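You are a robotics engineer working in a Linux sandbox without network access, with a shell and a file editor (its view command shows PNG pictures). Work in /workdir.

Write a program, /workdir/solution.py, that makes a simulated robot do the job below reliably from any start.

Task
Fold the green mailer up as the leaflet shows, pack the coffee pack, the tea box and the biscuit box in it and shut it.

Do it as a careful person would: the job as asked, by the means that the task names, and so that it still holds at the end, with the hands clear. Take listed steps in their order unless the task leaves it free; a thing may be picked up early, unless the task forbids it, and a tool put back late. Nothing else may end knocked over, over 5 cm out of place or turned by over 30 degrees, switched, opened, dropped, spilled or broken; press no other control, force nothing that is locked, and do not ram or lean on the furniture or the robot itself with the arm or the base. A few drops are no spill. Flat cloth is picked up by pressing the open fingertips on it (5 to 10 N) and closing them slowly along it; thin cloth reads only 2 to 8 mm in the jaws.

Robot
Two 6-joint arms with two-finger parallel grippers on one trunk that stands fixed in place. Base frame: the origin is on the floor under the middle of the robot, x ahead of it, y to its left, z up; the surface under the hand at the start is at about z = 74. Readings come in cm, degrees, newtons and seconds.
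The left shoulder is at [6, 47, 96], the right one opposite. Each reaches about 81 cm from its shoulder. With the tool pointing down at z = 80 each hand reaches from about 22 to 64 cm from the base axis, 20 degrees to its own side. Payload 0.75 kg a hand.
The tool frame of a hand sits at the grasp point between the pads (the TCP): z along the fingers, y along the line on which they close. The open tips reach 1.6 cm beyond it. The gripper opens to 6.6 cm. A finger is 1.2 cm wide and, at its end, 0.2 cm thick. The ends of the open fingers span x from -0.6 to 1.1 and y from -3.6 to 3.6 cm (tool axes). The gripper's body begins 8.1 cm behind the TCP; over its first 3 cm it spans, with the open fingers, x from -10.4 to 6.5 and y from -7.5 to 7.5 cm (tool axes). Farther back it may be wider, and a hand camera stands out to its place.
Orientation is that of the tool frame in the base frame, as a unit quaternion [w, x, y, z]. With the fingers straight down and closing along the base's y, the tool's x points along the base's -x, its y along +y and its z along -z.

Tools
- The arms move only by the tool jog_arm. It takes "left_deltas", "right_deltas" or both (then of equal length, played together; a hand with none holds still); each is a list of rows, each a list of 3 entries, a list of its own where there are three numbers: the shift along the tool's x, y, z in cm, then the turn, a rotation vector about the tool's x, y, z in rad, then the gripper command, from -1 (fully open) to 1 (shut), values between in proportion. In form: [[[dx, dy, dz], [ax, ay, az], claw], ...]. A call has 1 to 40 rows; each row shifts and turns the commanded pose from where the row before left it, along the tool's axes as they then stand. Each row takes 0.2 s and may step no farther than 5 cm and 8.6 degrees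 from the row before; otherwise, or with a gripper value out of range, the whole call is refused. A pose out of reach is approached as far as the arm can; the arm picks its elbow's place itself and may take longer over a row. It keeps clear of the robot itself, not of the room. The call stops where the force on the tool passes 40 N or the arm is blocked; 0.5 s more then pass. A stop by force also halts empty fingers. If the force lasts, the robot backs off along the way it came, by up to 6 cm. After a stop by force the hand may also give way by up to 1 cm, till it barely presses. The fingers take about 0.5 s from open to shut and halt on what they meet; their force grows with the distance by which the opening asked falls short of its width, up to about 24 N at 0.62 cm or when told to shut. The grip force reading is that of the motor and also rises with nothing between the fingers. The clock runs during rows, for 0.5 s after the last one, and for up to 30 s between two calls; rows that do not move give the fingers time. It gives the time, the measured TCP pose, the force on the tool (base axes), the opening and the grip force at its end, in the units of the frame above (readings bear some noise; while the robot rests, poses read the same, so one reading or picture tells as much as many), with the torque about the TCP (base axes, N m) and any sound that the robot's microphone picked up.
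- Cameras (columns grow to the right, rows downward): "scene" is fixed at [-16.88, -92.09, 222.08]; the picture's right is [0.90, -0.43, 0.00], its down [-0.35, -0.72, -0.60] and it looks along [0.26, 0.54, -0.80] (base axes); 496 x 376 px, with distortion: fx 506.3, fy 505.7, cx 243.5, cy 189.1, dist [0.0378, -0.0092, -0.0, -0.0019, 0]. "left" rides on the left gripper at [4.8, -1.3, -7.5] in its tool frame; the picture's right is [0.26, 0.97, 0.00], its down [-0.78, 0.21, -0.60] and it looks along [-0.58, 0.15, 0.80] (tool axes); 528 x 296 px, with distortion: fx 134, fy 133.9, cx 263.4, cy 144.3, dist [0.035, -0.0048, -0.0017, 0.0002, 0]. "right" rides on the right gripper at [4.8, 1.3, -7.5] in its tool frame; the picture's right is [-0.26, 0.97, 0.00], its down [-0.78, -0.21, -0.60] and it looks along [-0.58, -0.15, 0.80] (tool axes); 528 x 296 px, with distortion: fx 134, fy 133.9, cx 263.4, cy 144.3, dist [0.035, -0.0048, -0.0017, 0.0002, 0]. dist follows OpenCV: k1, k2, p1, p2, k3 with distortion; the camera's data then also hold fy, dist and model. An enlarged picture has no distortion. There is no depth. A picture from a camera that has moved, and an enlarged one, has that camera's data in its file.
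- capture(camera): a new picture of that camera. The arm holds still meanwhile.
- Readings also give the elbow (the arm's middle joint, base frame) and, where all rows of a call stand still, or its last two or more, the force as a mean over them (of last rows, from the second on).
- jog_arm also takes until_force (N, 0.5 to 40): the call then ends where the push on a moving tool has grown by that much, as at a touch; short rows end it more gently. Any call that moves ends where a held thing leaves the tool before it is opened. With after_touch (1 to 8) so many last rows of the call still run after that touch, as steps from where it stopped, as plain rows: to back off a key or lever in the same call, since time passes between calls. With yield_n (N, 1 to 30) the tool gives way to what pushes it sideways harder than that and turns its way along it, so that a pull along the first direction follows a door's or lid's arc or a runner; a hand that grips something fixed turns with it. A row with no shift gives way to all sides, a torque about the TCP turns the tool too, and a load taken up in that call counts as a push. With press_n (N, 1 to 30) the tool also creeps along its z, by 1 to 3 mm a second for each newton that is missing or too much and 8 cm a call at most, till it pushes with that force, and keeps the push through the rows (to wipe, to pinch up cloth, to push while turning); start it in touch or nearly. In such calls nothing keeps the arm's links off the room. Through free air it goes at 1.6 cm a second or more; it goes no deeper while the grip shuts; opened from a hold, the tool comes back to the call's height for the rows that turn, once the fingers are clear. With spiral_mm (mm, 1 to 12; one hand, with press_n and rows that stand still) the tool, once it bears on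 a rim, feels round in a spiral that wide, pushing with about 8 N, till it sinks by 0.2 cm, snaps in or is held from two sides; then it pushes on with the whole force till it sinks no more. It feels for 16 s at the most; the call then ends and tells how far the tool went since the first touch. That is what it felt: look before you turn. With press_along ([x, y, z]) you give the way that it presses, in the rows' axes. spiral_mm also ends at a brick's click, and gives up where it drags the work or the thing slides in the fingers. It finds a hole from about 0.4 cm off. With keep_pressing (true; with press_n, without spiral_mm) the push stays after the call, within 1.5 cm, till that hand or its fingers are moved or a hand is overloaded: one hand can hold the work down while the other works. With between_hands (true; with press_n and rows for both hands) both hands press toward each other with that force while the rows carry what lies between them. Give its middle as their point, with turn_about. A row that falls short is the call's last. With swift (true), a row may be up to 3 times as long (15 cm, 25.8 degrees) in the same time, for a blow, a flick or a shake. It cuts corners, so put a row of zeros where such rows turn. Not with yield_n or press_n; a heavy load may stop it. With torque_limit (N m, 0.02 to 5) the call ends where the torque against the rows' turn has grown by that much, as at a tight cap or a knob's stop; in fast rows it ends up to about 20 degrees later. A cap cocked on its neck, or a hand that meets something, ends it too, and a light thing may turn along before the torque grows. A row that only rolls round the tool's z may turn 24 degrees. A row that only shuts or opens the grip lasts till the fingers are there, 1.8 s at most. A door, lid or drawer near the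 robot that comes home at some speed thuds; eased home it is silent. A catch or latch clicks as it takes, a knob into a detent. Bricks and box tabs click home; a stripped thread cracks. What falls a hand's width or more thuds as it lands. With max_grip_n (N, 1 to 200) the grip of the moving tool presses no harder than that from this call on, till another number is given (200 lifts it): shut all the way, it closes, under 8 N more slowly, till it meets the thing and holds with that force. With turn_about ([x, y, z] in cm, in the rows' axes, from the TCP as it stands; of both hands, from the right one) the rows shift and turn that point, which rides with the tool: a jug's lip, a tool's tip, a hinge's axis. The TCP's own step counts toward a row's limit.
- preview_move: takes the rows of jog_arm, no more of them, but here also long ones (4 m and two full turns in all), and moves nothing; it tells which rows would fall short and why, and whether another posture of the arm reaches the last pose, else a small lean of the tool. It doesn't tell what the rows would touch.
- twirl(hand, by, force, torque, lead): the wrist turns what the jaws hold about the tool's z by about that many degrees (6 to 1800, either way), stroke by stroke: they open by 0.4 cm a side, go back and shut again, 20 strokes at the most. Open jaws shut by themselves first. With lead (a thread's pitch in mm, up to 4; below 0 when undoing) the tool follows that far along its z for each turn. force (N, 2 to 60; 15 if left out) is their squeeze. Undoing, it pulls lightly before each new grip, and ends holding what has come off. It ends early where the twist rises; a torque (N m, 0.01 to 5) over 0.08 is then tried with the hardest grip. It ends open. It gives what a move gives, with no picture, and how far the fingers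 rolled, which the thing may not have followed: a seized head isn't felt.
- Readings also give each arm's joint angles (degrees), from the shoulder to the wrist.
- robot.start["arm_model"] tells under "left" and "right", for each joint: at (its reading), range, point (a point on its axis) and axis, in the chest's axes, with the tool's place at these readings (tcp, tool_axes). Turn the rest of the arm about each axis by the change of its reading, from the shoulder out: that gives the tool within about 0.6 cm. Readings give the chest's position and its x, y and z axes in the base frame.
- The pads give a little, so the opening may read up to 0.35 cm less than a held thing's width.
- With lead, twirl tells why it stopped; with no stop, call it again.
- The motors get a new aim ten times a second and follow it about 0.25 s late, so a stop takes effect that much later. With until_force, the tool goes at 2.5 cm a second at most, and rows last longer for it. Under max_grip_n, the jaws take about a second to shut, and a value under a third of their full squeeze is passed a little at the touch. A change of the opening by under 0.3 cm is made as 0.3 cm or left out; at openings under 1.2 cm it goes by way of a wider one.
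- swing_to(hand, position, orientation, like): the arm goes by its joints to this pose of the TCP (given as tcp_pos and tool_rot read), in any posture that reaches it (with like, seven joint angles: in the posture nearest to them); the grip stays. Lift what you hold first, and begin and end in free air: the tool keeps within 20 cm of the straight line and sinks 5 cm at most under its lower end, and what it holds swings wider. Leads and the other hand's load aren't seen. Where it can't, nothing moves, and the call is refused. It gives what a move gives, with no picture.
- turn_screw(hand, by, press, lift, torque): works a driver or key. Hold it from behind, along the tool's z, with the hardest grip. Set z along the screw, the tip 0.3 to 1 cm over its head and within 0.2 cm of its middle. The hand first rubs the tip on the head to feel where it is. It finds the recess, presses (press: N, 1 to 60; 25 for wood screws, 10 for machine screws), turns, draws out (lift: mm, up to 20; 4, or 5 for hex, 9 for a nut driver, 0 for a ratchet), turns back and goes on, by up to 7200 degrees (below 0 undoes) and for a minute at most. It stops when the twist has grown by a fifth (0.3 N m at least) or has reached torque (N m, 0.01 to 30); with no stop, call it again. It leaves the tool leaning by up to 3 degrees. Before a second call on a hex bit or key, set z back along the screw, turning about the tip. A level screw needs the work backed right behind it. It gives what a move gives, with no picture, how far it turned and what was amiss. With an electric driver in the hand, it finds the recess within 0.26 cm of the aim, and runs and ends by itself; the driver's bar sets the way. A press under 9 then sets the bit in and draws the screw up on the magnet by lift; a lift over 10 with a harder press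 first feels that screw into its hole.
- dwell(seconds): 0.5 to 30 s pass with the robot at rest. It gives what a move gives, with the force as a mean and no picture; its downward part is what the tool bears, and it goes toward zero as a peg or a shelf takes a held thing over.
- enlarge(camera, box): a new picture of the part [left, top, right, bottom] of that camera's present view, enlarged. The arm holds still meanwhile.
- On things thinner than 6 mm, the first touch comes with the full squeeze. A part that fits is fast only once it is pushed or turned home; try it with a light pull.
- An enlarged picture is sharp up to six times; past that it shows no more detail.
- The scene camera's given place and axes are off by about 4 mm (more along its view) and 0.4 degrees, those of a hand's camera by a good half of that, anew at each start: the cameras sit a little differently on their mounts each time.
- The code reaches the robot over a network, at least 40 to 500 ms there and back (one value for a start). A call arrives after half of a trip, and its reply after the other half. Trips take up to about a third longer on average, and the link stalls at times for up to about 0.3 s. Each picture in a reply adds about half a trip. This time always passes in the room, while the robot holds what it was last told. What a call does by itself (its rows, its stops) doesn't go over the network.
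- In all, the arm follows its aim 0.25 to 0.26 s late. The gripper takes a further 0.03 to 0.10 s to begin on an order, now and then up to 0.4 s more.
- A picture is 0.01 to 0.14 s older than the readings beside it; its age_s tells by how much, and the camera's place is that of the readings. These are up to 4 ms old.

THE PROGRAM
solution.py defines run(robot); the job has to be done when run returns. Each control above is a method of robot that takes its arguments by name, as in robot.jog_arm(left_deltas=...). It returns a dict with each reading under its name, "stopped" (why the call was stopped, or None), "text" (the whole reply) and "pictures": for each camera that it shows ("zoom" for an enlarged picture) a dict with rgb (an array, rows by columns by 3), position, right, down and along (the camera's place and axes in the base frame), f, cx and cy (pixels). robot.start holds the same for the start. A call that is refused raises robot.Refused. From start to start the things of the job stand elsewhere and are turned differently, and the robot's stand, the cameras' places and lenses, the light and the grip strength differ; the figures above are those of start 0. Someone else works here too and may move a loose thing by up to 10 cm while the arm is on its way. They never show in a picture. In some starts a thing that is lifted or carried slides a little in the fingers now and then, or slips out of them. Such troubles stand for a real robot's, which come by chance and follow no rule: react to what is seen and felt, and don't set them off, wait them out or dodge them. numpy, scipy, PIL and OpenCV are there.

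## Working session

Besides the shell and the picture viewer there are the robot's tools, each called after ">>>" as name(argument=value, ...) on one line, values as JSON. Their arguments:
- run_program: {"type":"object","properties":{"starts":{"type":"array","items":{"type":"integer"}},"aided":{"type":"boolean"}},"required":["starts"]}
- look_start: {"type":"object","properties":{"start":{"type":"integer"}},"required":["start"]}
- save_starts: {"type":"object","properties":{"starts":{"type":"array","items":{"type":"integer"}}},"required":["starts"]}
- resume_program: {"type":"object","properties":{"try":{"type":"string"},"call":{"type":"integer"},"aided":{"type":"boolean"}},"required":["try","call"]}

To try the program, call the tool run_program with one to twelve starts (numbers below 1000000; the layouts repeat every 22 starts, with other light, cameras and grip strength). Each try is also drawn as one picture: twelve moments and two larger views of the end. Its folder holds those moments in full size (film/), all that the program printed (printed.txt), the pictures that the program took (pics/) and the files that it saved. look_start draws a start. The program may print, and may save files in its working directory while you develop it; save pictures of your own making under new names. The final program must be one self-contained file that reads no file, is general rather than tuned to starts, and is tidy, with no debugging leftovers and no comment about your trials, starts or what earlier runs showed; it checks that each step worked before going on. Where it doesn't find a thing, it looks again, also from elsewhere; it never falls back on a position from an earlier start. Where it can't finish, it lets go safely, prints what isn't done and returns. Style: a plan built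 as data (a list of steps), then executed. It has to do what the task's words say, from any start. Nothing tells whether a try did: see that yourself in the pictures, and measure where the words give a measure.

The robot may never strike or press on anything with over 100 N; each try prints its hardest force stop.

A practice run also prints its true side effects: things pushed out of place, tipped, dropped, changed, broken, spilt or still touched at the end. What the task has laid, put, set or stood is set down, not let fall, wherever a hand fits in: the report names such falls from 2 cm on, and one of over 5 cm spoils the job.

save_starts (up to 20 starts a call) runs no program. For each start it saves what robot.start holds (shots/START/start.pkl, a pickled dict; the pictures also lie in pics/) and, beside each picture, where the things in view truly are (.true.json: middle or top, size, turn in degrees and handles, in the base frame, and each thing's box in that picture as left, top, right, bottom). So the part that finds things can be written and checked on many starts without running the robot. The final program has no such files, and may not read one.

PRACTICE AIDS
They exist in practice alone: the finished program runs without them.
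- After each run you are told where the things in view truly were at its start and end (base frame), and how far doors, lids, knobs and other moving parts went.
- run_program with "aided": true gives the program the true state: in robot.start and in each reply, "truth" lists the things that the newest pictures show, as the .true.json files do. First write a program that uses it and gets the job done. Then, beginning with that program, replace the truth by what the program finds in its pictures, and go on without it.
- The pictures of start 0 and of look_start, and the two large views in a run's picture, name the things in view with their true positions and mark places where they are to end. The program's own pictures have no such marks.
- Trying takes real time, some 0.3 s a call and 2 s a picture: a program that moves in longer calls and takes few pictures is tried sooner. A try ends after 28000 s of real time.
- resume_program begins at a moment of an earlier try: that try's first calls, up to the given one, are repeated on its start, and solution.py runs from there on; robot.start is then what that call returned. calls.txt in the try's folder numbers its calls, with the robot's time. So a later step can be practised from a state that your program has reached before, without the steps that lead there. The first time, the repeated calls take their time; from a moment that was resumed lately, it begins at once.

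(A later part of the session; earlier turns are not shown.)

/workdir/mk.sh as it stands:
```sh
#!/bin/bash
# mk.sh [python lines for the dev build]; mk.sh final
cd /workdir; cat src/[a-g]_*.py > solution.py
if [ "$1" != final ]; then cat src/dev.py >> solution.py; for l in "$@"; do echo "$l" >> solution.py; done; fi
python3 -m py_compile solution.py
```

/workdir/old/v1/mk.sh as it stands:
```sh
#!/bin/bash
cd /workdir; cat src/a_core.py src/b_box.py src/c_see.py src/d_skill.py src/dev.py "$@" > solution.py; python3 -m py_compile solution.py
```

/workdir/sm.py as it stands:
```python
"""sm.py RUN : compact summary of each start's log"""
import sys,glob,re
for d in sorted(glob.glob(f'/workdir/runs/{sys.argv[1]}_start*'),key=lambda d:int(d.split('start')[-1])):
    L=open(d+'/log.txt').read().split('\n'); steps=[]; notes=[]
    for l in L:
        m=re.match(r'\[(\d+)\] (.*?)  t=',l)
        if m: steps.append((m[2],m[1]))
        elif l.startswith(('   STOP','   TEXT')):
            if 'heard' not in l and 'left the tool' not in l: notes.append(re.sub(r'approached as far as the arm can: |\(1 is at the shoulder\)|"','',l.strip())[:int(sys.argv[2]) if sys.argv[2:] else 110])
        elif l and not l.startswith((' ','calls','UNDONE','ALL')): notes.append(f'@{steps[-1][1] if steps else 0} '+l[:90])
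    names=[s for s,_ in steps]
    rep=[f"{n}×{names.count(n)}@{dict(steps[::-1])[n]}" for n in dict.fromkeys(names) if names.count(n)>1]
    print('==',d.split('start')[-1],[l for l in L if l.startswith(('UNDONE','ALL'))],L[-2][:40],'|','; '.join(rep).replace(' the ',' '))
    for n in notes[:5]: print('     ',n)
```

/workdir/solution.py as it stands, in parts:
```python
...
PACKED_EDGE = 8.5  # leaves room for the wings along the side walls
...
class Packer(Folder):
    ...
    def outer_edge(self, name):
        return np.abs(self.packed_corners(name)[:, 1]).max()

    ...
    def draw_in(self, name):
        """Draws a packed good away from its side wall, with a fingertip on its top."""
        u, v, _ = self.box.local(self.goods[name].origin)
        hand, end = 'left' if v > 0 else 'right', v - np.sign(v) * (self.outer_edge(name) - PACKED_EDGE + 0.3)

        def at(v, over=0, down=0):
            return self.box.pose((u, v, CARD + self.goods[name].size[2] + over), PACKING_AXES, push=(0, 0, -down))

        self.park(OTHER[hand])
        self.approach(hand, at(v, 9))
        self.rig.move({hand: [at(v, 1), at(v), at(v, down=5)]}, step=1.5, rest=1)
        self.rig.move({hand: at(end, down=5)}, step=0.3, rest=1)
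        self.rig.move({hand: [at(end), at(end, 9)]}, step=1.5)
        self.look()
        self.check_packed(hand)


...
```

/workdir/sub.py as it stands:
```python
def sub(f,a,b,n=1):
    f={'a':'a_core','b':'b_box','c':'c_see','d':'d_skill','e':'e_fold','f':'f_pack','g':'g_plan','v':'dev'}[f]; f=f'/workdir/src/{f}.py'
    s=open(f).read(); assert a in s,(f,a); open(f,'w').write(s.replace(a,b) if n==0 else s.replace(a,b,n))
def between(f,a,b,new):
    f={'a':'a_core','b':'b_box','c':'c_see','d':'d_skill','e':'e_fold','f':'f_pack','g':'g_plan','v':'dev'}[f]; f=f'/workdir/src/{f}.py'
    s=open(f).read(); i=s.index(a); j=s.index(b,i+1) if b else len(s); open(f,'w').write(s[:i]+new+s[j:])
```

```bash
cd /workdir && for s in 12 14 16 18 21 26 29; do echo "== $s $(grep -c DROP runs/099_start$s/log.txt) $(grep -h DROP runs/099_start$s/log.txt | cut -c9-45 | tr '\n' ' ') $(grep -h 'ALL DONE\|UNDONE' runs/099_start$s/log.txt)"; done; python3 sm.py 099 | grep '^==' | cut -c1-230
```

```text
== 12 0  ALL DONE
== 14 3 coffee pack [ 0.02  3.98 10.9 ] tea box [ 0.02  1.38 10.8 ] biscuit box [ 0.02 -2.1  11.4 ]  ALL DONE
== 16 0  ALL DONE
== 18 2 coffee pack [ 0.02  4.99 10.9 ] biscuit box [ 0.02 -2.34 11.4 ]  ALL DONE
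== 21 1 tea box [ 0.02  4.72 10.8 ]  ALL DONE
== 26 1 tea box [ 0.02  3.74 10.8 ]  ALL DONE
== 29 3 coffee pack [ 0.02 13.11 10.9 ] tea box [ 0.02  5.81 10.8 ] biscuit box [  0.02 -12.26  11.4 ]  ALL DONE
== 12 ['ALL DONE'] calls 614 pics 177 real 2085 cpu 184 | 
== 13 ['UNDONE pack the coffee pack'] calls 666 pics 206 real 2096 cpu 192 | lift right wing×2@129; set tray straight×2@418; pack coffee pack×9@439
== 14 ['ALL DONE'] calls 869 pics 269 real 2748 cpu 253 | pack coffee pack×4@412; pack tea box×2@514; pack biscuit box×5@567; leave room for a wing beside tea box×5@669
== 15 ['UNDONE pack the biscuit box'] calls 801 pics 253 real 2477 cpu 223 | lay blank straight×2@106; set tray straight×5@413; pack coffee pack×3@435; pack biscuit box×6@540
== 16 ['ALL DONE'] calls 698 pics 212 real 2285 cpu 213 | leave room for a wing beside coffee pack×5@497
== 17 ['UNDONE leave room for a wing beside the coffee pack'] calls 796 pics 247 real 2409 cpu 224 | set tray straight×2@382; pack coffee pack×3@404; pack biscuit box×3@550; leave room for a wing beside coffee pack×10@623
== 18 ['ALL DONE'] calls 752 pics 220 real 2503 cpu 219 | lift right wing×2@128; pack coffee pack×3@441; pack biscuit box×2@550
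== 19 ['UNDONE pack the biscuit box'] calls 748 pics 236 real 2215 cpu 205 | set tray straight×5@368; pack coffee pack×3@390; pack biscuit box×6@498
== 20 ['UNDONE pack the coffee pack'] calls 637 pics 205 real 2066 cpu 194 | set tray straight×3@407; pack coffee pack×8@429
== 21 ['ALL DONE'] calls 686 pics 200 real 2216 cpu 203 | pack tea box×3@437; leave room for a wing beside coffee pack×2@539
== 26 ['ALL DONE'] calls 689 pics 203 real 2343 cpu 209 | lay blank straight×2@106; pack tea box×2@459
== 29 ['ALL DONE'] calls 862 pics 255 real 2688 cpu 240 | lift right wing×2@102; set tray straight×3@391; pack coffee pack×3@412; pack tea box×3@535; pack biscuit box×3@617
```

```bash
cd /workdir && sed -n '/pack the coffee pack/,/crease the flap/p' runs/099_start16/log.txt | grep -v '^   route' | cut -c1-140; echo; sed -n '/leave room/,/crease the flap/p' runs/099_start21/log.txt | grep -v '^   route' | cut -c1-140 | head -20
```

```text
[401] pack the coffee pack  t=1019
   good #406 cof 2 [ 52.2  39.  179.4] 0.98 err [-0.11  0.15 -0.07] 
   good #408 cof 1 [ 52.2  39.  360. ] 0.96 err [-0.05  0.15  0.53] 
   good #422 cof 1 in [0.35 3.45] -2 0.97 err [-0.06  0.13 -1.24] 
[422] push the coffee pack to its wall  t=1062
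   good #430 cof 1 in [0.49 5.85] -1 0.99 err [-0.01  0.03 -0.34] 
[430] pack the tea box  t=1082
   good #435 tea 2 [ 37.6  47.9 123.5] 0.98 err [-0.16  0.15  0.03] 
   good #437 tea 1 [ 37.6  47.8 124.1] 0.99 err [-0.19  0.09  0.63] 
   good #451 tea 1 in [ 0.45 -3.35] -2 0.97 err [-0.09  0.03 -1.24] 
[451] push the tea box to its wall  t=1124
   good #459 tea 1 in [ 0.61 -5.95] 1 0.99 err [-0.04  0.03  0.26] 
[459] pack the biscuit box  t=1143
   good #464 bis 2 [ 50.5 -38.7 180. ] 1.0 err [ 0.3   0.09 -0.47] 
   good #466 bis 1 [ 50.3 -38.7 180. ] 1.0 err [ 0.15  0.09 -0.47] 
   good #478 bis 1 in [0.29 0.06] 0 0.99 err [-0.04  0.14 -0.74] 
   good #480 tea 1 in [ 0.62 -6.35] -1 0.98 err [-0.04 -0.07 -1.74] 
   good #480 bis 1 in [ 0.35 -0.09] 2 0.99 err [ 0.02 -0.01  0.76] 
   good #480 cof 1 in [0.51 6.85] -1 0.86 err [-0.08  0.33  1.66] 
[480] leave room for a wing beside the tea box  t=1187
   look #494 [39.5  1.2 -0.4]  err [-0.05  0.04  0.17] [0.98, 0.98, 0.98, 0.97, 0.98] 
   good #497 tea 1 in [ 0.82 -5.89] 0 0.98 err [ 0.04 -0.06 -0.43] 
   good #497 bis 1 in [ 0.35 -0.09] 0 0.99 err [ 0.    0.05 -0.83] 
   good #497 cof 1 in [0.57 6.76] -1 0.85 err [-0.03  0.19  1.57] 
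[497] leave room for a wing beside the coffee pack  t=1226
   look #512 [39.8  0.7 -0.4]  err [-0.    0.01  0.16] [0.98, 0.98, 0.98, 0.97, 0.97] 
   good #515 tea 1 in [ 0.73 -6.04] 0 0.99 err [-0.01 -0.23 -0.54] 
   good #515 bis 1 in [ 0.25 -0.15] 2 0.99 err [-0.05 -0.04  1.66] 
   good #515 cof 1 in [0.49 6.51] -1 0.88 err [-0.18  0.12  0.56] 
[515] leave room for a wing beside the coffee pack  t=1277
   look #529 [40.   0.1 -0.4]  err [-0.03 -0.03  0.1 ] [0.98, 0.98, 0.98, 0.96, 0.97] 
   good #532 tea 1 in [ 0.67 -6.04] -0 0.99 err [-0.   -0.18 -0.2 ] 
   good #532 bis 1 in [ 0.16 -0.09] 2 0.99 err [-0.07 -0.02  1.6 ] 
   good #532 cof 1 in [0.49 6.45] -1 0.9 err [-0.2   0.11  0.5 ] 
[532] leave room for a wing beside the coffee pack  t=1315
   look #546 [40.2 -0.2 -0.5]  err [-0.02  0.03  0.02] [0.98, 0.98, 0.98, 0.96, 0.98] 
   good #549 tea 1 in [ 0.73 -6.04] 0 0.99 err [ 0.06 -0.12  0.32] 
   good #549 bis 1 in [ 0.16 -0.09] 0 0.99 err [-0.06  0.04  0.02] 
   good #549 cof 1 in [0.55 6.45] -1 0.9 err [-0.12  0.27  0.42] 
[549] leave room for a wing beside the coffee pack  t=1354
   look #563 [40.4 -0.6 -0.5]  err [-0.02  0.03  0.01] [0.98, 0.98, 0.98, 0.96, 0.97] 
   good #566 tea 1 in [ 0.67 -6.1 ] 0 0.98 err [ 0.   -0.17  0.31] 
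   good #566 bis 1 in [ 0.16 -0.09] 0 0.99 err [-0.06 -0.06  0.01] 
   good #566 cof 1 in [0.55 6.39] -1 0.93 err [-0.11  0.22 -0.19] 
[566] leave room for a wing beside the coffee pack  t=1392
   look #580 [40.7 -1.  -0.6]  err [ 0.01 -0.01 -0.08] [0.98, 0.98, 0.98, 0.96, 0.97] 
   good #583 tea 1 in [ 0.67 -6.1 ] 0 0.99 err [ 0.02 -0.22  0.22] 
   good #583 bis 1 in [ 0.1  -0.09] 2 0.99 err [-0.09 -0.    1.42] 
   good #583 cof 1 in [0.55 6.24] 0 0.93 err [-0.17  0.22  1.22] 
[583] crease the flap  t=1430

[539] leave room for a wing beside the coffee pack  t=1236
   look #554 [39.5  0.9  0. ]  err [-0.03 -0.03  0.21] [0.97, 0.97, 0.97, 0.95, 0.92] 
   good #557 tea 1 in [ 0.59 -6.15] 1 0.98 err [-0.04 -0.28  0.11] 
   good #557 bis 1 in [0.72 0.15] -1 1.0 err [-0.01 -0.08 -0.39] 
   good #557 cof 1 in [0.41 6.32] -2 0.78 err [ 0.08  0.09 -0.29] 
[557] leave room for a wing beside the coffee pack  t=1284
   look #571 [39.7  0.4 -0. ]  err [-0.01 -0.11  0.17] [0.97, 0.97, 0.98, 0.95, 0.92] 
   good #574 tea 1 in [ 0.53 -6.21] 1 0.98 err [-0.08 -0.32  0.07] 
   good #574 bis 1 in [0.72 0.15] -1 1.0 err [ 0.01 -0.06 -0.43] 
   good #574 cof 1 in [0.35 6.11] -1 0.86 err [-0.05 -0.    0.27] 
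[574] crease the flap  t=1320
```

```bash
cd /workdir && python3 - <<'EOF'
from sub import *
sub('f','''        """Draws a packed good away from its side wall, with a fingertip on its top."""''','''        """Draws a packed good away from its side wall with a fingertip on its top; the box takes up some of the way."""''')
sub('f',"(self.outer_edge(name) - PACKED_EDGE + 0.3)","(self.outer_edge(name) - PACKED_EDGE + 1)")
EOF
./mk.sh final; awk 'length>120' solution.py; python3 -m pyflakes solution.py 2>&1 | head; wc -l solution.py; cp solution.py old/final_100.py; rm -rf old/src_100; cp -r src old/src_100; sed -n 1,128p solution.py
```

```text
python3.13: No module named pyflakes
1999 solution.py
"""Folds a roll-end mailer from its flat blank, packs three goods in it and shuts it.

Lengths are in cm and angles in degrees. The box frame has its origin on the table under the
middle of the mailer's floor: u runs toward the lid, v to the left, w up.
"""
import re
from collections import Counter, namedtuple
from itertools import product

import cv2
import numpy as np
from scipy.ndimage import map_coordinates
from scipy.optimize import least_squares
from scipy.spatial import ConvexHull
from scipy.spatial.distance import cdist
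from scipy.spatial.transform import Rotation

TABLE = 74.0
HANDS = ('left', 'right')
SIDE = {'left': 1, 'right': -1}
OTHER = {'left': 'right', 'right': 'left'}
OPEN, SHUT = -1.0, 1.0
X, Y, Z = np.eye(3)


class Trouble(Exception):
    """A step did not go as planned."""


# ---------------------------------------------------------------- geometry

def vec(*a):
    return np.array(a, float)


def unit(v):
    return np.asarray(v, float) / np.linalg.norm(v)


def cos(deg):
    return np.cos(np.radians(deg))


def sin(deg):
    return np.sin(np.radians(deg))


def turn(axis, deg):
    """Matrix of a turn about an axis."""
    return cv2.Rodrigues(unit(axis) * np.radians(deg))[0]


def turn_by(degs):
    """Matrix of a rotation vector given in degrees."""
    return cv2.Rodrigues(np.radians(np.asarray(degs, float)))[0]


def rotvec(R):
    return Rotation.from_matrix(R).as_rotvec()


def lean(toward, deg, spin=0.0):
    """Fingers down, the wrist leaning by deg toward an azimuth, then rolled by spin.

    With no spin the jaws close level and the hand's camera is on the lower side."""
    d = vec(cos(toward), sin(toward), 0)
    z = -d * sin(deg) - Z * cos(deg)
    x = d * cos(deg) - Z * sin(deg)
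    return np.column_stack([x, np.cross(z, x), z]) @ turn(Z, spin)


DOWN = lean(180, 0)


def tilt(toward_u, toward_v, roll=0.0):
    """Fingers down, rolled about the upright, then with the wrist leaning toward u and v.

    With no roll the jaws close along v and the hand's camera is on the side of -u."""
    return turn_by([-toward_v, toward_u, 0]) @ turn(Z, roll) @ DOWN


def mirrored(hand, R):
    """Tool axes given for the left hand, for either hand."""
    m = np.diag([1.0, SIDE[hand], 1.0])
    return m @ R @ m


# push is the force, in newtons and base axes, that the fingertips are to exert on what they touch.
Pose = namedtuple('Pose', 'p R grip push', defaults=[np.zeros(3)])


def backed(pose, by):
    """The pose drawn back along the fingers."""
    return pose._replace(p=pose.p - by * pose.R[:, 2], push=np.zeros(3))


def shifted(pose, by):
    return pose._replace(p=pose.p + by, push=np.zeros(3))


def jaw_gap(grip):
    return 3.3 * (1 - grip)


def fingertip(grip=SHUT, finger=0):
    return vec(0.2, finger * (jaw_gap(grip) / 2 + 0.1), 1.6)


def grip_for(gap):
    return float(np.clip(1 - gap / 3.3, OPEN, SHUT))


# ---------------------------------------------------------------- arms

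class Arm:
    """Kinematics of one arm, with the errors that part its true pose from its readings."""

    UPPER, FORE, HAND, CRANK = 30.59, 30.0, 20.0, 11.31
    LOW = vec(-170, -100, 5, -170, -100, -172)
    HIGH = vec(170, 68, 172, 170, 122, 172)
    TOOL = np.array([[0, 0, 1.0], [0, 1, 0], [-1, 0, 0]])
    GIVE = vec(0.38, 0.2, 0.2, 0.45, 0.3, 0.8)  # degrees for one N m
    # Spread of the errors: joint zeros, stand's tilt, stand's place, camera's turn, camera's place.
    SPREAD = vec(1, 1.2, 1.2, 3, 2.5, 2.5, .3, .3, .3, .3, .15, .25, .25, .25, .22, .15, .25)

    def __init__(self, name):
        self.name = name
        self.mirror = np.diag([1.0, -SIDE[name], 1.0])
```

>>> run_program(starts=[120,121,122,123,124,125,126,127,128,129,130,131], aided=false)

```text
start 120: the program ran to its end; ended at 1703 s after 630 calls; force stops 0; side effects: none; picture: runs/100_start120/film.png
truly, at the start (base frame, cm): green mailer middle [29.0, -3.1, 74.1], turned -58.0 degrees; coffee pack middle [51.9, 28.5, 75.6], turned -131.0 degrees; green mailer inside top [29.3, -2.9, 74.3], turned -58.0 degrees; tea box middle [31.9, 34.9, 75.5], turned 66.0 degrees; biscuit box middle [34.1, -31.9, 75.3], turned 34.0 degrees; green mailer left lid wing middle [38.7, 16.5, 74.1], turned to 0.0 degrees (shut 90.0, open 0.0); green mailer left back ear middle [30.1, 12.6, 74.1], turned to 0.0 degrees (shut 90.0, open 0.0); green mailer right outer wall middle [36.1, -14.6, 74.1], turned to 0.0 degrees (shut 90.0, open 0.0); green mailer right wall top middle [37.9, -17.6, 74.1], turned to 0.0 degrees (shut 90.0, open 0.0); green mailer right front ear middle [27.9, -18.8, 74.1], turned to -0.0 degrees (shut 90.0, open 0.0); green mailer right back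 ear middle [43.5, -9.1, 74.1], turned to 0.0 degrees (shut 90.0, open 0.0); green mailer right inner wall middle [39.7, -20.5, 74.1], turned to 0.0 degrees (shut 90.0, open 0.0); green mailer front wall middle [21.1, -8.0, 74.1], turned to 0.0 degrees (shut 90.0, open 0.0); green mailer back wall middle [36.9, 1.8, 74.1], turned to -0.0 degrees (shut 90.0, open 0.0); green mailer lid middle [44.7, 6.6, 74.1], turned to -0.0 degrees (shut 90.0, open 0.0); green mailer left inner wall middle [18.3, 14.3, 74.1], turned to 0.0 degrees (shut 90.0, open 0.0)
truly, at the end (base frame, cm): green mailer right wall top middle [35.7, -12.1, 80.4], turned to 93.6 degrees (shut 90.0, open 0.0); green mailer right outer wall middle [35.6, -12.5, 77.3], turned to 89.6 degrees (shut 90.0, open 0.0); green mailer right lid wing middle [35.8, -11.4, 77.9], turned to 88.9 degrees (shut 90.0, open 0.0); green mailer right inner wall middle [35.7, -11.7, 77.3], turned to 85.8 degrees (shut 90.0, open 0.0)
truly, parts that move: green mailer left lid wing turns from 90 (shut) to 0 (open) degrees: 0 at the start, -17.4 to 92.2 on the way, 89 at the end; green mailer left back ear turns from 90 (shut) to 0 (open) degrees: 0 at the start, -71.7 to 153 on the way, 89.6 at the end; green mailer right outer wall turns from 90 (shut) to 0 (open) degrees: 0 at the start, -0.1 to 90.4 on the way, 89.6 at the end; green mailer right wall top turns from 90 (shut) to 0 (open) degrees: 0 at the start, 0 to 99.7 on the way, 93.6 at the end; green mailer right front ear turns from 90 (shut) to 0 (open) degrees: -0 at the start, -0.4 to 151.8 on the way, 89.5 at the end; green mailer right back ear turns from 90 (shut) to 0 (open) degrees: 0 at the start, -70.8 to 146.9 on the way, 89.6 at the end; green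 mailer right inner wall turns from 90 (shut) to 0 (open) degrees: 0 at the start, -0.1 to 109.4 on the way, 85.8 at the end; green mailer front wall turns from 90 (shut) to 0 (open) degrees: 0 at the start, 0 to 132.6 on the way, 89.2 at the end
The mailer is folded, packed and shut.

start 121: the program ran to its end; ended at 1817 s after 632 calls; force stops 0; side effects: none; picture: runs/100_start121/film.png
truly, at the start (base frame, cm): green mailer middle [31.4, 1.2, 74.1], turned -102.0 degrees; coffee pack middle [29.2, 32.3, 75.6], turned -63.0 degrees; green mailer inside top [31.8, 1.1, 74.3], turned -102.0 degrees; tea box middle [51.2, 23.2, 75.5], turned 84.0 degrees; biscuit box middle [38.4, -30.5, 75.3], turned -126.0 degrees; green mailer right outer wall middle [28.7, -12.1, 74.1], turned to 0.0 degrees (shut 90.0, open 0.0); green mailer front wall middle [22.3, 3.0, 74.1], turned to 0.0 degrees (shut 90.0, open 0.0); green mailer right front ear middle [19.9, -9.5, 74.1], turned to -0.0 degrees (shut 90.0, open 0.0); green mailer right wall top middle [28.0, -15.5, 74.1], turned to 0.0 degrees (shut 90.0, open 0.0); green mailer back wall middle [40.5, -0.7, 74.1], turned to -0.0 degrees (shut 90.0, open 0.0); green mailer right back ear middle [37.8, -13.2, 74.1], turned to 0.0 degrees (shut 90.0, open 0.0); green mailer right inner wall middle [27.3, -18.8, 74.1], turned to 0.0 degrees (shut 90.0, open 0.0); green mailer left inner wall middle [35.5, 21.2, 74.1], turned to 0.0 degrees (shut 90.0, open 0.0); green mailer left wall top middle [34.8, 17.8, 74.1], turned to 0.0 degrees (shut 90.0, open 0.0); green mailer left outer wall middle [34.1, 14.4, 74.1], turned to 0.0 degrees (shut 90.0, open 0.0); green mailer left front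 ear middle [25.0, 15.5, 74.1], turned to -0.0 degrees (shut 90.0, open 0.0)
truly, at the end (base frame, cm): green mailer right wall top middle [36.0, -13.3, 80.4], turned to 93.9 degrees (shut 90.0, open 0.0); green mailer right outer wall middle [35.9, -13.6, 77.3], turned to 89.6 degrees (shut 90.0, open 0.0); green mailer right lid wing middle [36.1, -12.5, 77.9], turned to 88.9 degrees (shut 90.0, open 0.0); green mailer right inner wall middle [36.0, -12.9, 77.3], turned to 85.5 degrees (shut 90.0, open 0.0)
truly, parts that move: green mailer right outer wall turns from 90 (shut) to 0 (open) degrees: 0 at the start, 0 to 90.4 on the way, 89.6 at the end; green mailer front wall turns from 90 (shut) to 0 (open) degrees: 0 at the start, 0 to 133.4 on the way, 89.3 at the end; green mailer right front ear turns from 90 (shut) to 0 (open) degrees: -0 at the start, -0.1 to 152.6 on the way, 89.5 at the end; green mailer right wall top turns from 90 (shut) to 0 (open) degrees: 0 at the start, 0 to 99.2 on the way, 93.9 at the end; green mailer back wall turns from 90 (shut) to 0 (open) degrees: -0 at the start, -0.5 to 160.2 on the way, 91.1 at the end; green mailer right back ear turns from 90 (shut) to 0 (open) degrees: 0 at the start, -71 to 146.2 on the way, 89.6 at the end; green mailer right inner wall turns from 90 (shut) to 0 (open) degrees: 0 at the start, -0.1 to 109.6 on the way, 85.5 at the end; green mailer left inner wall turns from 90 (shut) to 0 (open) degrees: 0 at the start, 0 to 109.5 on the way, 85.9 at the end
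The mailer is folded, packed and shut.

start 122: the program ran to its end; ended at 1543 s after 617 calls; force stops 0; side effects: none; picture: runs/100_start122/film.png
truly, at the start (base frame, cm): green mailer middle [29.2, 3.6, 74.1], turned -110.0 degrees; coffee pack middle [31.8, 43.9, 75.6], turned 153.0 degrees; green mailer inside top [29.5, 3.4, 74.3], turned -110.0 degrees; tea box middle [24.5, 32.8, 75.5], turned -99.0 degrees; biscuit box middle [28.6, -31.0, 75.3], turned -78.0 degrees; green mailer back wall middle [37.9, 0.4, 74.1], turned to -0.0 degrees (shut 90.0, open 0.0); green mailer right back ear middle [33.5, -11.5, 74.1], turned to 0.0 degrees (shut 90.0, open 0.0); green mailer lid middle [46.5, -2.7, 74.1], turned to -0.0 degrees (shut 90.0, open 0.0); green mailer right lid wing middle [42.7, -13.6, 74.1], turned to 0.0 degrees (shut 90.0, open 0.0); green mailer right outer wall middle [24.6, -9.1, 74.1], turned to 0.0 degrees (shut 90.0, open 0.0); green mailer right wall top middle [23.4, -12.4, 74.1], turned to 0.0 degrees (shut 90.0, open 0.0); green mailer left inner wall middle [36.1, 22.8, 74.1], turned to 0.0 degrees (shut 90.0, open 0.0); green mailer left back ear middle [42.1, 12.4, 74.1], turned to 0.0 degrees (shut 90.0, open 0.0); green mailer front wall middle [20.4, 6.7, 74.1], turned to 0.0 degrees (shut 90.0, open 0.0); green mailer right inner wall middle [22.2, -15.6, 74.1], turned to 0.0 degrees (shut 90.0, open 0.0); green mailer left wall top middle [34.9, 19.5, 74.1], turned to 0.0 degrees (shut 90.0, open 0.0)
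truly, at the end (base frame, cm): green mailer right wall top middle [35.9, -12.5, 80.4], turned to 93.7 degrees (shut 90.0, open 0.0); green mailer right outer wall middle [35.9, -12.8, 77.3], turned to 89.6 degrees (shut 90.0, open 0.0); green mailer right lid wing middle [36.0, -11.7, 77.9], turned to 89.0 degrees (shut 90.0, open 0.0); green mailer right inner wall middle [36.0, -12.1, 77.3], turned to 85.7 degrees (shut 90.0, open 0.0)
truly, parts that move: green mailer back wall turns from 90 (shut) to 0 (open) degrees: -0 at the start, -0.6 to 160 on the way, 91.1 at the end; green mailer right back ear turns from 90 (shut) to 0 (open) degrees: 0 at the start, -70.2 to 145.2 on the way, 89.6 at the end; green mailer lid turns from 90 (shut) to 0 (open) degrees: -0 at the start, -50.9 to 91.1 on the way, 91.1 at the end; green mailer right lid wing turns from 90 (shut) to 0 (open) degrees: 0 at the start, -8.3 to 92.3 on the way, 89 at the end; green mailer right outer wall turns from 90 (shut) to 0 (open) degrees: 0 at the start, 0 to 90.4 on the way, 89.6 at the end; green mailer right wall top turns from 90 (shut) to 0 (open) degrees: 0 at the start, 0 to 99.1 on the way, 93.7 at the end; green mailer left inner wall turns from 90 (shut) to 0 (open) degrees: 0 at the start, 0 to 109.8 on the way, 85.7 at the end; green mailer left back ear turns from 90 (shut) to 0 (open) degrees: 0 at the start, -71.2 to 151.6 on the way, 89.6 at the end
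The mailer is folded, packed and shut.

start 123: the program ran to its end; ended at 1732 s after 705 calls; force stops 0; side effects: none; picture: runs/100_start123/film.png
truly, at the start (base frame, cm): green mailer middle [26.7, 2.2, 74.1], turned -96.0 degrees; coffee pack middle [22.6, 34.0, 75.6], turned -172.0 degrees; green mailer inside top [27.1, 2.1, 74.3], turned -96.0 degrees; tea box middle [56.1, 26.0, 75.5], turned -170.0 degrees; biscuit box middle [35.8, -34.2, 75.3], turned 124.0 degrees; green mailer right back ear middle [34.6, -11.4, 74.1], turned to 0.0 degrees (shut 90.0, open 0.0); green mailer right lid wing middle [44.0, -11.1, 74.1], turned to 0.0 degrees (shut 90.0, open 0.0); green mailer right outer wall middle [25.4, -11.3, 74.1], turned to 0.0 degrees (shut 90.0, open 0.0); green mailer left back ear middle [37.0, 14.0, 74.1], turned to 0.0 degrees (shut 90.0, open 0.0); green mailer back wall middle [36.0, 1.3, 74.1], turned to -0.0 degrees (shut 90.0, open 0.0); green mailer left lid wing middle [46.3, 11.9, 74.1], turned to 0.0 degrees (shut 90.0, open 0.0); green mailer right wall top middle [25.1, -14.7, 74.1], turned to 0.0 degrees (shut 90.0, open 0.0); green mailer left inner wall middle [28.7, 22.5, 74.1], turned to 0.0 degrees (shut 90.0, open 0.0); green mailer left wall top middle [28.3, 19.1, 74.1], turned to 0.0 degrees (shut 90.0, open 0.0); green mailer right inner wall middle [24.7, -18.2, 74.1], turned to 0.0 degrees (shut 90.0, open 0.0); green mailer lid middle [45.1, 0.4, 74.1], turned to -0.0 degrees (shut 90.0, open 0.0)
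truly, at the end (base frame, cm): green mailer middle [38.2, -2.7, 74.1], turned -93.0 degrees; coffee pack middle [38.9, 3.0, 75.9], turned 87.0 degrees; tea box middle [38.4, -8.1, 75.8], turned 88.0 degrees; biscuit box middle [38.3, -3.1, 75.6], turned -94.0 degrees; green mailer right lid wing middle [38.2, -12.1, 83.7], turned to 86.7 degrees (shut 90.0, open 0.0); green mailer right wall top middle [37.7, -12.7, 80.4], turned to 93.9 degrees (shut 90.0, open 0.0); green mailer right front ear middle [34.3, -12.6, 77.2], turned to 89.5 degrees (shut 90.0, open 0.0); green mailer right outer wall middle [37.7, -13.1, 77.3], turned to 89.6 degrees (shut 90.0, open 0.0); green mailer right inner wall middle [37.7, -12.4, 77.3], turned to 85.4 degrees (shut 90.0, open 0.0); green mailer tuck flap middle [34.0, -2.5, 89.5], turned to 56.4 degrees (shut 90.0, open 0.0)
truly, parts that move: green mailer right back ear turns from 90 (shut) to 0 (open) degrees: 0 at the start, -70.7 to 149.5 on the way, 89.6 at the end; green mailer right lid wing turns from 90 (shut) to 0 (open) degrees: 0 at the start, -8.2 to 92.5 on the way, 86.7 at the end; green mailer right outer wall turns from 90 (shut) to 0 (open) degrees: 0 at the start, 0 to 90.4 on the way, 89.6 at the end; green mailer left back ear turns from 90 (shut) to 0 (open) degrees: 0 at the start, -71.5 to 152.6 on the way, 89.6 at the end; green mailer back wall turns from 90 (shut) to 0 (open) degrees: -0 at the start, -0.4 to 160.1 on the way, 90.6 at the end; green mailer left lid wing turns from 90 (shut) to 0 (open) degrees: 0 at the start, -11.6 to 90.6 on the way, 86.7 at the end; green mailer right wall top turns from 90 (shut) to 0 (open) degrees: 0 at the start, 0 to 99.3 on the way, 93.9 at the end; green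 mailer left inner wall turns from 90 (shut) to 0 (open) degrees: 0 at the start, 0 to 109.6 on the way, 85.4 at the end
tuck the flap in: the right hand cannot reach [48. -6. 91.]
tuck the flap in: the right hand cannot reach [48. -6. 91.]
tuck the flap in: the right hand cannot reach [48. -6. 91.]
tuck the flap in: the right hand cannot reach [48. -6. 91.]
tuck the flap in: the right hand cannot reach [48. -6. 91.]
tuck the flap in: the right hand cannot reach [48. -6. 91.]
tuck the flap in: the right hand cannot reach [48. -6. 91.]
tuck the flap in: the right hand cannot reach [48. -6. 91.]
tuck the flap in: the right hand cannot reach [48. -6. 91.]
tuck the flap in: the right hand cannot reach [48. -6. 91.]
Not done: tuck the flap in; press the lid shut

start 124: the program ran to its end; ended at 1448 s after 605 calls; force stops 1, the hardest at 40 N; side effects: none; picture: runs/100_start124/film.png
truly, at the start (base frame, cm): green mailer middle [23.4, 2.0, 74.1], turned -87.0 degrees; coffee pack middle [27.8, 34.9, 75.6], turned -55.0 degrees; green mailer inside top [23.8, 2.0, 74.3], turned -87.0 degrees; tea box middle [50.0, 24.1, 75.5], turned -42.0 degrees; biscuit box middle [35.2, -31.9, 75.3], turned -60.0 degrees; green mailer right back ear middle [33.3, -10.2, 74.1], turned to 0.0 degrees (shut 90.0, open 0.0); green mailer right lid wing middle [42.6, -8.4, 74.1], turned to 0.0 degrees (shut 90.0, open 0.0); green mailer back wall middle [32.7, 2.6, 74.1], turned to -0.0 degrees (shut 90.0, open 0.0); green mailer right outer wall middle [24.2, -11.5, 74.1], turned to 0.0 degrees (shut 90.0, open 0.0); green mailer lid middle [41.8, 3.1, 74.1], turned to -0.0 degrees (shut 90.0, open 0.0); green mailer right wall top middle [24.4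, -15.0, 74.1], turned to 0.0 degrees (shut 90.0, open 0.0); green mailer right inner wall middle [24.6, -18.4, 74.1], turned to 0.0 degrees (shut 90.0, open 0.0); green mailer tuck flap middle [50.6, 3.6, 74.1], turned to -0.0 degrees (shut 90.0, open 0.0); green mailer left lid wing middle [41.2, 14.6, 74.1], turned to 0.0 degrees (shut 90.0, open 0.0); green mailer left back ear middle [31.8, 15.3, 74.1], turned to 0.0 degrees (shut 90.0, open 0.0); green mailer left inner wall middle [22.2, 22.4, 74.1], turned to 0.0 degrees (shut 90.0, open 0.0)
truly, at the end (base frame, cm): green mailer middle [42.1, -2.7, 74.1], turned -101.0 degrees; coffee pack middle [30.1, 39.0, 75.6], turned -88.0 degrees; green mailer inside top [42.5, -2.8, 74.3], turned -101.0 degrees; tea box middle [51.0, 38.5, 75.5], turned 89.0 degrees; biscuit box middle [34.6, -39.1, 75.3], turned -89.0 degrees; green mailer right lid wing middle [45.0, -14.9, 86.5], turned to 18.2 degrees (shut 90.0, open 0.0); green mailer right inner wall middle [38.3, -22.8, 74.2], turned to -0.1 degrees (shut 90.0, open 0.0); green mailer right wall top middle [39.0, -19.4, 74.2], turned to 0.0 degrees (shut 90.0, open 0.0); green mailer right front ear middle [36.9, -11.8, 77.2], turned to 90.4 degrees (shut 90.0, open 0.0)
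truly, parts that move: green mailer right back ear turns from 90 (shut) to 0 (open) degrees: 0 at the start, -68.9 to 148.5 on the way, 86 at the end; green mailer right lid wing turns from 90 (shut) to 0 (open) degrees: 0 at the start, 0 to 41.7 on the way, 18.2 at the end; green mailer back wall turns from 90 (shut) to 0 (open) degrees: -0 at the start, -0.6 to 159.8 on the way, 91 at the end; green mailer right outer wall turns from 90 (shut) to 0 (open) degrees: 0 at the start, 0 to 1.3 on the way, 0 at the end; green mailer lid turns from 90 (shut) to 0 (open) degrees: -0 at the start, -6 to 7 on the way, 1 at the end; green mailer right wall top turns from 90 (shut) to 0 (open) degrees: 0 at the start, 0 to 0.3 on the way, 0 at the end; green mailer right inner wall turns from 90 (shut) to 0 (open) degrees: 0 at the start, -0.1 to 0 on the way, -0.1 at the end; green mailer tuck flap turns from 90 (shut) to 0 (open) degrees: -0 at the start, -0.7 to 0.2 on the way, -0.3 at the end
roll and lock the left side: an arm was stopped: stopped in row 8 (right hand): the force on the tool passed its limit at 40 N (the readings are from after the stop); the commanded pose is now the measured one
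roll and lock the left side: the tabs did not click home
roll and lock the left side: the tabs did not click home
roll and lock the left side: the tabs did not click home
roll and lock the left side: the tabs did not click home
roll and lock the left side: the tabs did not click home
roll and lock the left side: the tabs did not click home
roll and lock the left side: the tabs did not click home
roll and lock the left side: the tabs did not click home
roll and lock the left side: the tabs did not click home
Not done: roll and lock the left side; lean the lid back; curl the right side; roll and lock the right side; set the tray straight; pack the coffee pack; push the coffee pack to its wall; pack the tea box; push the tea box to its wall; pack the biscuit box; leave room for a wing beside the tea box; leave room for a wing beside the biscuit box; leave room for a wing beside the coffee pack; crease the flap; fold the wings in; draw the box near; tuck the flap in; press the lid shut

start 125: the program ran to its end; ended at 1641 s after 660 calls; force stops 0; side effects: none; picture: runs/100_start125/film.png
truly, at the start (base frame, cm): green mailer middle [29.6, 1.2, 74.1], turned -89.0 degrees; coffee pack middle [29.1, 33.3, 75.6], turned 150.0 degrees; green mailer inside top [30.0, 1.2, 74.3], turned -89.0 degrees; tea box middle [43.7, 31.6, 75.5], turned -93.0 degrees; biscuit box middle [41.7, -30.3, 75.3], turned -145.0 degrees; green mailer front wall middle [20.3, 1.1, 74.1], turned to 0.0 degrees (shut 90.0, open 0.0); green mailer right outer wall middle [29.7, -12.3, 74.1], turned to 0.0 degrees (shut 90.0, open 0.0); green mailer right front ear middle [20.5, -11.6, 74.1], turned to -0.0 degrees (shut 90.0, open 0.0); green mailer back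 wall middle [38.9, 1.3, 74.1], turned to -0.0 degrees (shut 90.0, open 0.0); green mailer right wall top middle [29.7, -15.8, 74.1], turned to 0.0 degrees (shut 90.0, open 0.0); green mailer right back ear middle [38.9, -11.4, 74.1], turned to 0.0 degrees (shut 90.0, open 0.0); green mailer left inner wall middle [29.4, 21.6, 74.1], turned to 0.0 degrees (shut 90.0, open 0.0); green mailer right inner wall middle [29.8, -19.2, 74.1], turned to 0.0 degrees (shut 90.0, open 0.0); green mailer left back ear middle [38.6, 14.1, 74.1], turned to 0.0 degrees (shut 90.0, open 0.0); green mailer left wall top middle [29.4, 18.2, 74.1], turned to 0.0 degrees (shut 90.0, open 0.0); green mailer left outer wall middle [29.4, 14.7, 74.1], turned to 0.0 degrees (shut 90.0, open 0.0)
truly, at the end (base frame, cm): green mailer right wall top middle [35.0, -13.7, 80.4], turned to 94.8 degrees (shut 90.0, open 0.0); green mailer right outer wall middle [35.0, -14.0, 77.3], turned to 89.6 degrees (shut 90.0, open 0.0); green mailer right lid wing middle [35.1, -12.9, 77.9], turned to 89.0 degrees (shut 90.0, open 0.0); green mailer right inner wall middle [35.1, -13.3, 77.3], turned to 84.6 degrees (shut 90.0, open 0.0)
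truly, parts that move: green mailer front wall turns from 90 (shut) to 0 (open) degrees: 0 at the start, 0 to 134.9 on the way, 89.2 at the end; green mailer right outer wall turns from 90 (shut) to 0 (open) degrees: 0 at the start, 0 to 90.4 on the way, 89.6 at the end; green mailer right front ear turns from 90 (shut) to 0 (open) degrees: -0 at the start, -1.1 to 153.1 on the way, 89.5 at the end; green mailer back wall turns from 90 (shut) to 0 (open) degrees: -0 at the start, -0.6 to 160.3 on the way, 91.2 at the end; green mailer right wall top turns from 90 (shut) to 0 (open) degrees: 0 at the start, 0 to 99.3 on the way, 94.8 at the end; green mailer right back ear turns from 90 (shut) to 0 (open) degrees: 0 at the start, -71.8 to 146.3 on the way, 89.6 at the end; green mailer left inner wall turns from 90 (shut) to 0 (open) degrees: 0 at the start, 0 to 109.5 on the way, 84.6 at the end; green mailer right inner wall turns from 90 (shut) to 0 (open) degrees: 0 at the start, -0.1 to 109.5 on the way, 84.6 at the end
The mailer is folded, packed and shut.

start 126: the program ran to its end; ended at 1591 s after 604 calls; force stops 0; side effects: none; picture: runs/100_start126/film.png
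truly, at the start (base frame, cm): green mailer middle [34.0, 9.1, 74.1], turned -82.0 degrees; coffee pack middle [54.4, 32.6, 75.6], turned -35.0 degrees; green mailer inside top [34.4, 9.2, 74.3], turned -82.0 degrees; tea box middle [37.3, 47.6, 75.5], turned -147.0 degrees; biscuit box middle [49.1, -30.5, 75.3], turned 145.0 degrees; green mailer right front ear middle [26.8, -4.8, 74.1], turned to -0.0 degrees (shut 90.0, open 0.0); green mailer right outer wall middle [36.0, -4.2, 74.1], turned to 0.0 degrees (shut 90.0, open 0.0); green mailer front wall middle [24.9, 7.8, 74.1], turned to 0.0 degrees (shut 90.0, open 0.0); green mailer right wall top middle [36.5, -7.7, 74.1], turned to 0.0 degrees (shut 90.0, open 0.0); green mailer right inner wall middle [37.0, -11.1, 74.1], turned to 0.0 degrees (shut 90.0, open 0.0); green mailer right back ear middle [45.0, -2.2, 74.1], turned to 0.0 degrees (shut 90.0, open 0.0); green mailer back wall middle [43.3, 10.5, 74.1], turned to -0.0 degrees (shut 90.0, open 0.0); green mailer left front ear middle [23.1, 20.4, 74.1], turned to -0.0 degrees (shut 90.0, open 0.0); green mailer left outer wall middle [32.1, 22.5, 74.1], turned to 0.0 degrees (shut 90.0, open 0.0); green mailer right lid wing middle [54.1, 0.4, 74.1], turned to 0.0 degrees (shut 90.0, open 0.0); green mailer left back ear middle [41.3, 23.0, 74.1], turned to 0.0 degrees (shut 90.0, open 0.0)
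truly, at the end (base frame, cm): green mailer middle [36.7, -3.3, 74.1], turned -95.0 degrees; green mailer right wall top middle [35.8, -13.3, 80.4], turned to 94.0 degrees (shut 90.0, open 0.0); green mailer right outer wall middle [35.8, -13.6, 77.3], turned to 89.6 degrees (shut 90.0, open 0.0); green mailer right lid wing middle [35.9, -12.5, 77.9], turned to 89.0 degrees (shut 90.0, open 0.0); green mailer right inner wall middle [35.8, -12.9, 77.3], turned to 85.4 degrees (shut 90.0, open 0.0)
truly, parts that move: green mailer right front ear turns from 90 (shut) to 0 (open) degrees: -0 at the start, -0.2 to 153.3 on the way, 89.5 at the end; green mailer right outer wall turns from 90 (shut) to 0 (open) degrees: 0 at the start, -0.1 to 90.4 on the way, 89.6 at the end; green mailer front wall turns from 90 (shut) to 0 (open) degrees: 0 at the start, 0 to 133 on the way, 89.2 at the end; green mailer right wall top turns from 90 (shut) to 0 (open) degrees: 0 at the start, 0 to 99.7 on the way, 94 at the end; green mailer right inner wall turns from 90 (shut) to 0 (open) degrees: 0 at the start, 0 to 108.2 on the way, 85.4 at the end; green mailer right back ear turns from 90 (shut) to 0 (open) degrees: 0 at the start, -70.2 to 148 on the way, 89.6 at the end; green mailer back wall turns from 90 (shut) to 0 (open) degrees: -0 at the start, -0.6 to 159.9 on the way, 91.2 at the end; green mailer left front ear turns from 90 (shut) to 0 (open) degrees: -0 at the start, -1.4 to 149.8 on the way, 89.5 at the end
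The mailer is folded, packed and shut.

start 127: the program ran to its end; ended at 1654 s after 659 calls; force stops 0; side effects: none; picture: runs/100_start127/film.png
truly, at the start (base frame, cm): green mailer middle [33.9, 3.7, 74.1], turned -54.0 degrees; coffee pack middle [33.8, 44.2, 75.6], turned 26.0 degrees; green mailer inside top [34.2, 4.0, 74.3], turned -54.0 degrees; tea box middle [34.6, 33.2, 75.5], turned -93.0 degrees; biscuit box middle [24.6, -39.2, 75.3], turned 66.0 degrees; green mailer right front ear middle [33.9, -12.0, 74.1], turned to -0.0 degrees (shut 90.0, open 0.0); green mailer right outer wall middle [41.8, -7.2, 74.1], turned to 0.0 degrees (shut 90.0, open 0.0); green mailer left lid wing middle [42.2, 24.0, 74.1], turned to 0.0 degrees (shut 90.0, open 0.0); green mailer right wall top middle [43.8, -10.0, 74.1], turned to 0.0 degrees (shut 90.0, open 0.0); green mailer front wall middle [26.4, -1.7, 74.1], turned to 0.0 degrees (shut 90.0, open 0.0); green mailer left back ear middle [33.9, 19.4, 74.1], turned to 0.0 degrees (shut 90.0, open 0.0); green mailer right inner wall middle [45.8, -12.8, 74.1], turned to 0.0 degrees (shut 90.0, open 0.0); green mailer right back ear middle [48.8, -1.2, 74.1], turned to 0.0 degrees (shut 90.0, open 0.0); green mailer left inner wall middle [21.9, 20.3, 74.1], turned to 0.0 degrees (shut 90.0, open 0.0); green mailer left wall top middle [24.0, 17.5, 74.1], turned to 0.0 degrees (shut 90.0, open 0.0); green mailer back wall middle [41.4, 9.2, 74.1], turned to -0.0 degrees (shut 90.0, open 0.0)
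truly, at the end (base frame, cm): green mailer right wall top middle [35.6, -12.3, 80.4], turned to 93.5 degrees (shut 90.0, open 0.0); green mailer right outer wall middle [35.5, -12.6, 77.3], turned to 89.6 degrees (shut 90.0, open 0.0); green mailer right lid wing middle [35.7, -11.5, 77.9], turned to 88.7 degrees (shut 90.0, open 0.0); green mailer right inner wall middle [35.7, -11.9, 77.3], turned to 86.2 degrees (shut 90.0, open 0.0)
truly, parts that move: green mailer right front ear turns from 90 (shut) to 0 (open) degrees: -0 at the start, -0 to 154.4 on the way, 89.5 at the end; green mailer right outer wall turns from 90 (shut) to 0 (open) degrees: 0 at the start, -0.2 to 90.4 on the way, 89.6 at the end; green mailer left lid wing turns from 90 (shut) to 0 (open) degrees: 0 at the start, -15.8 to 92.3 on the way, 89 at the end; green mailer right wall top turns from 90 (shut) to 0 (open) degrees: 0 at the start, 0 to 99.6 on the way, 93.5 at the end; green mailer front wall turns from 90 (shut) to 0 (open) degrees: 0 at the start, -0.2 to 131.6 on the way, 89.2 at the end; green mailer left back ear turns from 90 (shut) to 0 (open) degrees: 0 at the start, -71.9 to 152.8 on the way, 89.6 at the end; green mailer right inner wall turns from 90 (shut) to 0 (open) degrees: 0 at the start, 0 to 109.6 on the way, 86.2 at the end; green mailer right back ear turns from 90 (shut) to 0 (open) degrees: 0 at the start, -70.4 to 143.5 on the way, 89.5 at the end
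The mailer is folded, packed and shut.

start 128: the program ran to its end; ended at 1810 s after 665 calls; force stops 0; side effects: none; picture: runs/100_start128/film.png
truly, at the start (base frame, cm): green mailer middle [33.8, -3.8, 74.1], turned -118.0 degrees; coffee pack middle [21.8, 31.3, 75.6], turned -8.0 degrees; green mailer inside top [34.1, -4.0, 74.3], turned -118.0 degrees; tea box middle [41.9, 29.5, 75.5], turned 116.0 degrees; biscuit box middle [41.2, -31.8, 75.3], turned 48.0 degrees; green mailer left inner wall middle [43.5, 14.1, 74.1], turned to 0.0 degrees (shut 90.0, open 0.0); green mailer left wall top middle [41.9, 11.1, 74.1], turned to 0.0 degrees (shut 90.0, open 0.0); green mailer right outer wall middle [27.4, -15.7, 74.1], turned to 0.0 degrees (shut 90.0, open 0.0); green mailer back wall middle [42.0, -8.3, 74.1], turned to -0.0 degrees (shut 90.0, open 0.0); green mailer left front ear middle [31.8, 11.7, 74.1], turned to -0.0 degrees (shut 90.0, open 0.0); green mailer left outer wall middle [40.2, 8.0, 74.1], turned to 0.0 degrees (shut 90.0, open 0.0); green mailer right back ear middle [35.8, -19.4, 74.1], turned to 0.0 degrees (shut 90.0, open 0.0); green mailer right wall top middle [25.7, -18.8, 74.1], turned to 0.0 degrees (shut 90.0, open 0.0); green mailer front wall middle [25.6, 0.6, 74.1], turned to 0.0 degrees (shut 90.0, open 0.0); green mailer right front ear middle [19.7, -10.7, 74.1], turned to -0.0 degrees (shut 90.0, open 0.0); green mailer right inner wall middle [24.1, -21.8, 74.1], turned to 0.0 degrees (shut 90.0, open 0.0)
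truly, at the end (base frame, cm): green mailer right wall top middle [35.3, -13.0, 80.4], turned to 94.1 degrees (shut 90.0, open 0.0); green mailer right outer wall middle [35.2, -13.4, 77.3], turned to 89.6 degrees (shut 90.0, open 0.0); green mailer right lid wing middle [35.4, -12.3, 77.9], turned to 89.0 degrees (shut 90.0, open 0.0); green mailer right inner wall middle [35.3, -12.7, 77.3], turned to 85.3 degrees (shut 90.0, open 0.0)
truly, parts that move: green mailer left inner wall turns from 90 (shut) to 0 (open) degrees: 0 at the start, 0 to 109.6 on the way, 86 at the end; green mailer left wall top turns from 90 (shut) to 0 (open) degrees: 0 at the start, -0.6 to 97.9 on the way, 93.4 at the end; green mailer right outer wall turns from 90 (shut) to 0 (open) degrees: 0 at the start, 0 to 90.4 on the way, 89.6 at the end; green mailer back wall turns from 90 (shut) to 0 (open) degrees: -0 at the start, -0.5 to 159.9 on the way, 91.2 at the end; green mailer left front ear turns from 90 (shut) to 0 (open) degrees: -0 at the start, -1.4 to 154.5 on the way, 89.5 at the end; green mailer left outer wall turns from 90 (shut) to 0 (open) degrees: 0 at the start, -0.1 to 90.7 on the way, 89.6 at the end; green mailer right back ear turns from 90 (shut) to 0 (open) degrees: 0 at the start, -68.8 to 144 on the way, 89.6 at the end; green mailer right wall top turns from 90 (shut) to 0 (open) degrees: 0 at the start, 0 to 99.6 on the way, 94.1 at the end
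The mailer is folded, packed and shut.

start 129: the program ran to its end; ended at 1579 s after 617 calls; force stops 0; side effects: none; picture: runs/100_start129/film.png
truly, at the start (base frame, cm): green mailer middle [32.6, 5.3, 74.1], turned -91.0 degrees; coffee pack middle [50.0, 27.7, 75.6], turned 28.0 degrees; green mailer inside top [33.0, 5.3, 74.3], turned -91.0 degrees; tea box middle [35.7, 44.2, 75.5], turned -127.0 degrees; biscuit box middle [29.7, -29.8, 75.3], turned 4.0 degrees; green mailer right outer wall middle [32.3, -8.2, 74.1], turned to 0.0 degrees (shut 90.0, open 0.0); green mailer right back ear middle [41.5, -7.6, 74.1], turned to 0.0 degrees (shut 90.0, open 0.0); green mailer right wall top middle [32.3, -11.7, 74.1], turned to 0.0 degrees (shut 90.0, open 0.0); green mailer back wall middle [41.9, 5.1, 74.1], turned to -0.0 degrees (shut 90.0, open 0.0); green mailer left inner wall middle [33.0, 25.7, 74.1], turned to 0.0 degrees (shut 90.0, open 0.0); green mailer right inner wall middle [32.2, -15.1, 74.1], turned to 0.0 degrees (shut 90.0, open 0.0); green mailer right front ear middle [23.2, -7.3, 74.1], turned to -0.0 degrees (shut 90.0, open 0.0); green mailer left wall top middle [32.9, 22.3, 74.1], turned to 0.0 degrees (shut 90.0, open 0.0); green mailer left back ear middle [42.0, 17.9, 74.1], turned to 0.0 degrees (shut 90.0, open 0.0); green mailer front wall middle [23.3, 5.5, 74.1], turned to 0.0 degrees (shut 90.0, open 0.0); green mailer left outer wall middle [32.8, 18.8, 74.1], turned to 0.0 degrees (shut 90.0, open 0.0)
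truly, at the end (base frame, cm): green mailer right wall top middle [36.4, -12.8, 80.4], turned to 94.8 degrees (shut 90.0, open 0.0); green mailer right outer wall middle [36.3, -13.1, 77.3], turned to 89.6 degrees (shut 90.0, open 0.0); green mailer right lid wing middle [36.4, -12.0, 77.9], turned to 89.0 degrees (shut 90.0, open 0.0); green mailer right inner wall middle [36.4, -12.4, 77.3], turned to 84.6 degrees (shut 90.0, open 0.0)
truly, parts that move: green mailer right outer wall turns from 90 (shut) to 0 (open) degrees: 0 at the start, 0 to 90.4 on the way, 89.6 at the end; green mailer right back ear turns from 90 (shut) to 0 (open) degrees: 0 at the start, -69.4 to 149.8 on the way, 89.6 at the end; green mailer right wall top turns from 90 (shut) to 0 (open) degrees: 0 at the start, 0 to 99.7 on the way, 94.8 at the end; green mailer back wall turns from 90 (shut) to 0 (open) degrees: -0 at the start, -0.5 to 159.8 on the way, 91.1 at the end; green mailer left inner wall turns from 90 (shut) to 0 (open) degrees: 0 at the start, 0 to 107.3 on the way, 84.6 at the end; green mailer right inner wall turns from 90 (shut) to 0 (open) degrees: 0 at the start, -0.1 to 108.3 on the way, 84.6 at the end; green mailer right front ear turns from 90 (shut) to 0 (open) degrees: -0 at the start, -0.3 to 151.7 on the way, 89.5 at the end; green mailer left wall top turns from 90 (shut) to 0 (open) degrees: 0 at the start, -0.6 to 98 on the way, 94.7 at the end
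The mailer is folded, packed and shut.

start 130: the program ran to its end; ended at 1630 s after 679 calls; force stops 0; side effects: none; picture: runs/100_start130/film.png
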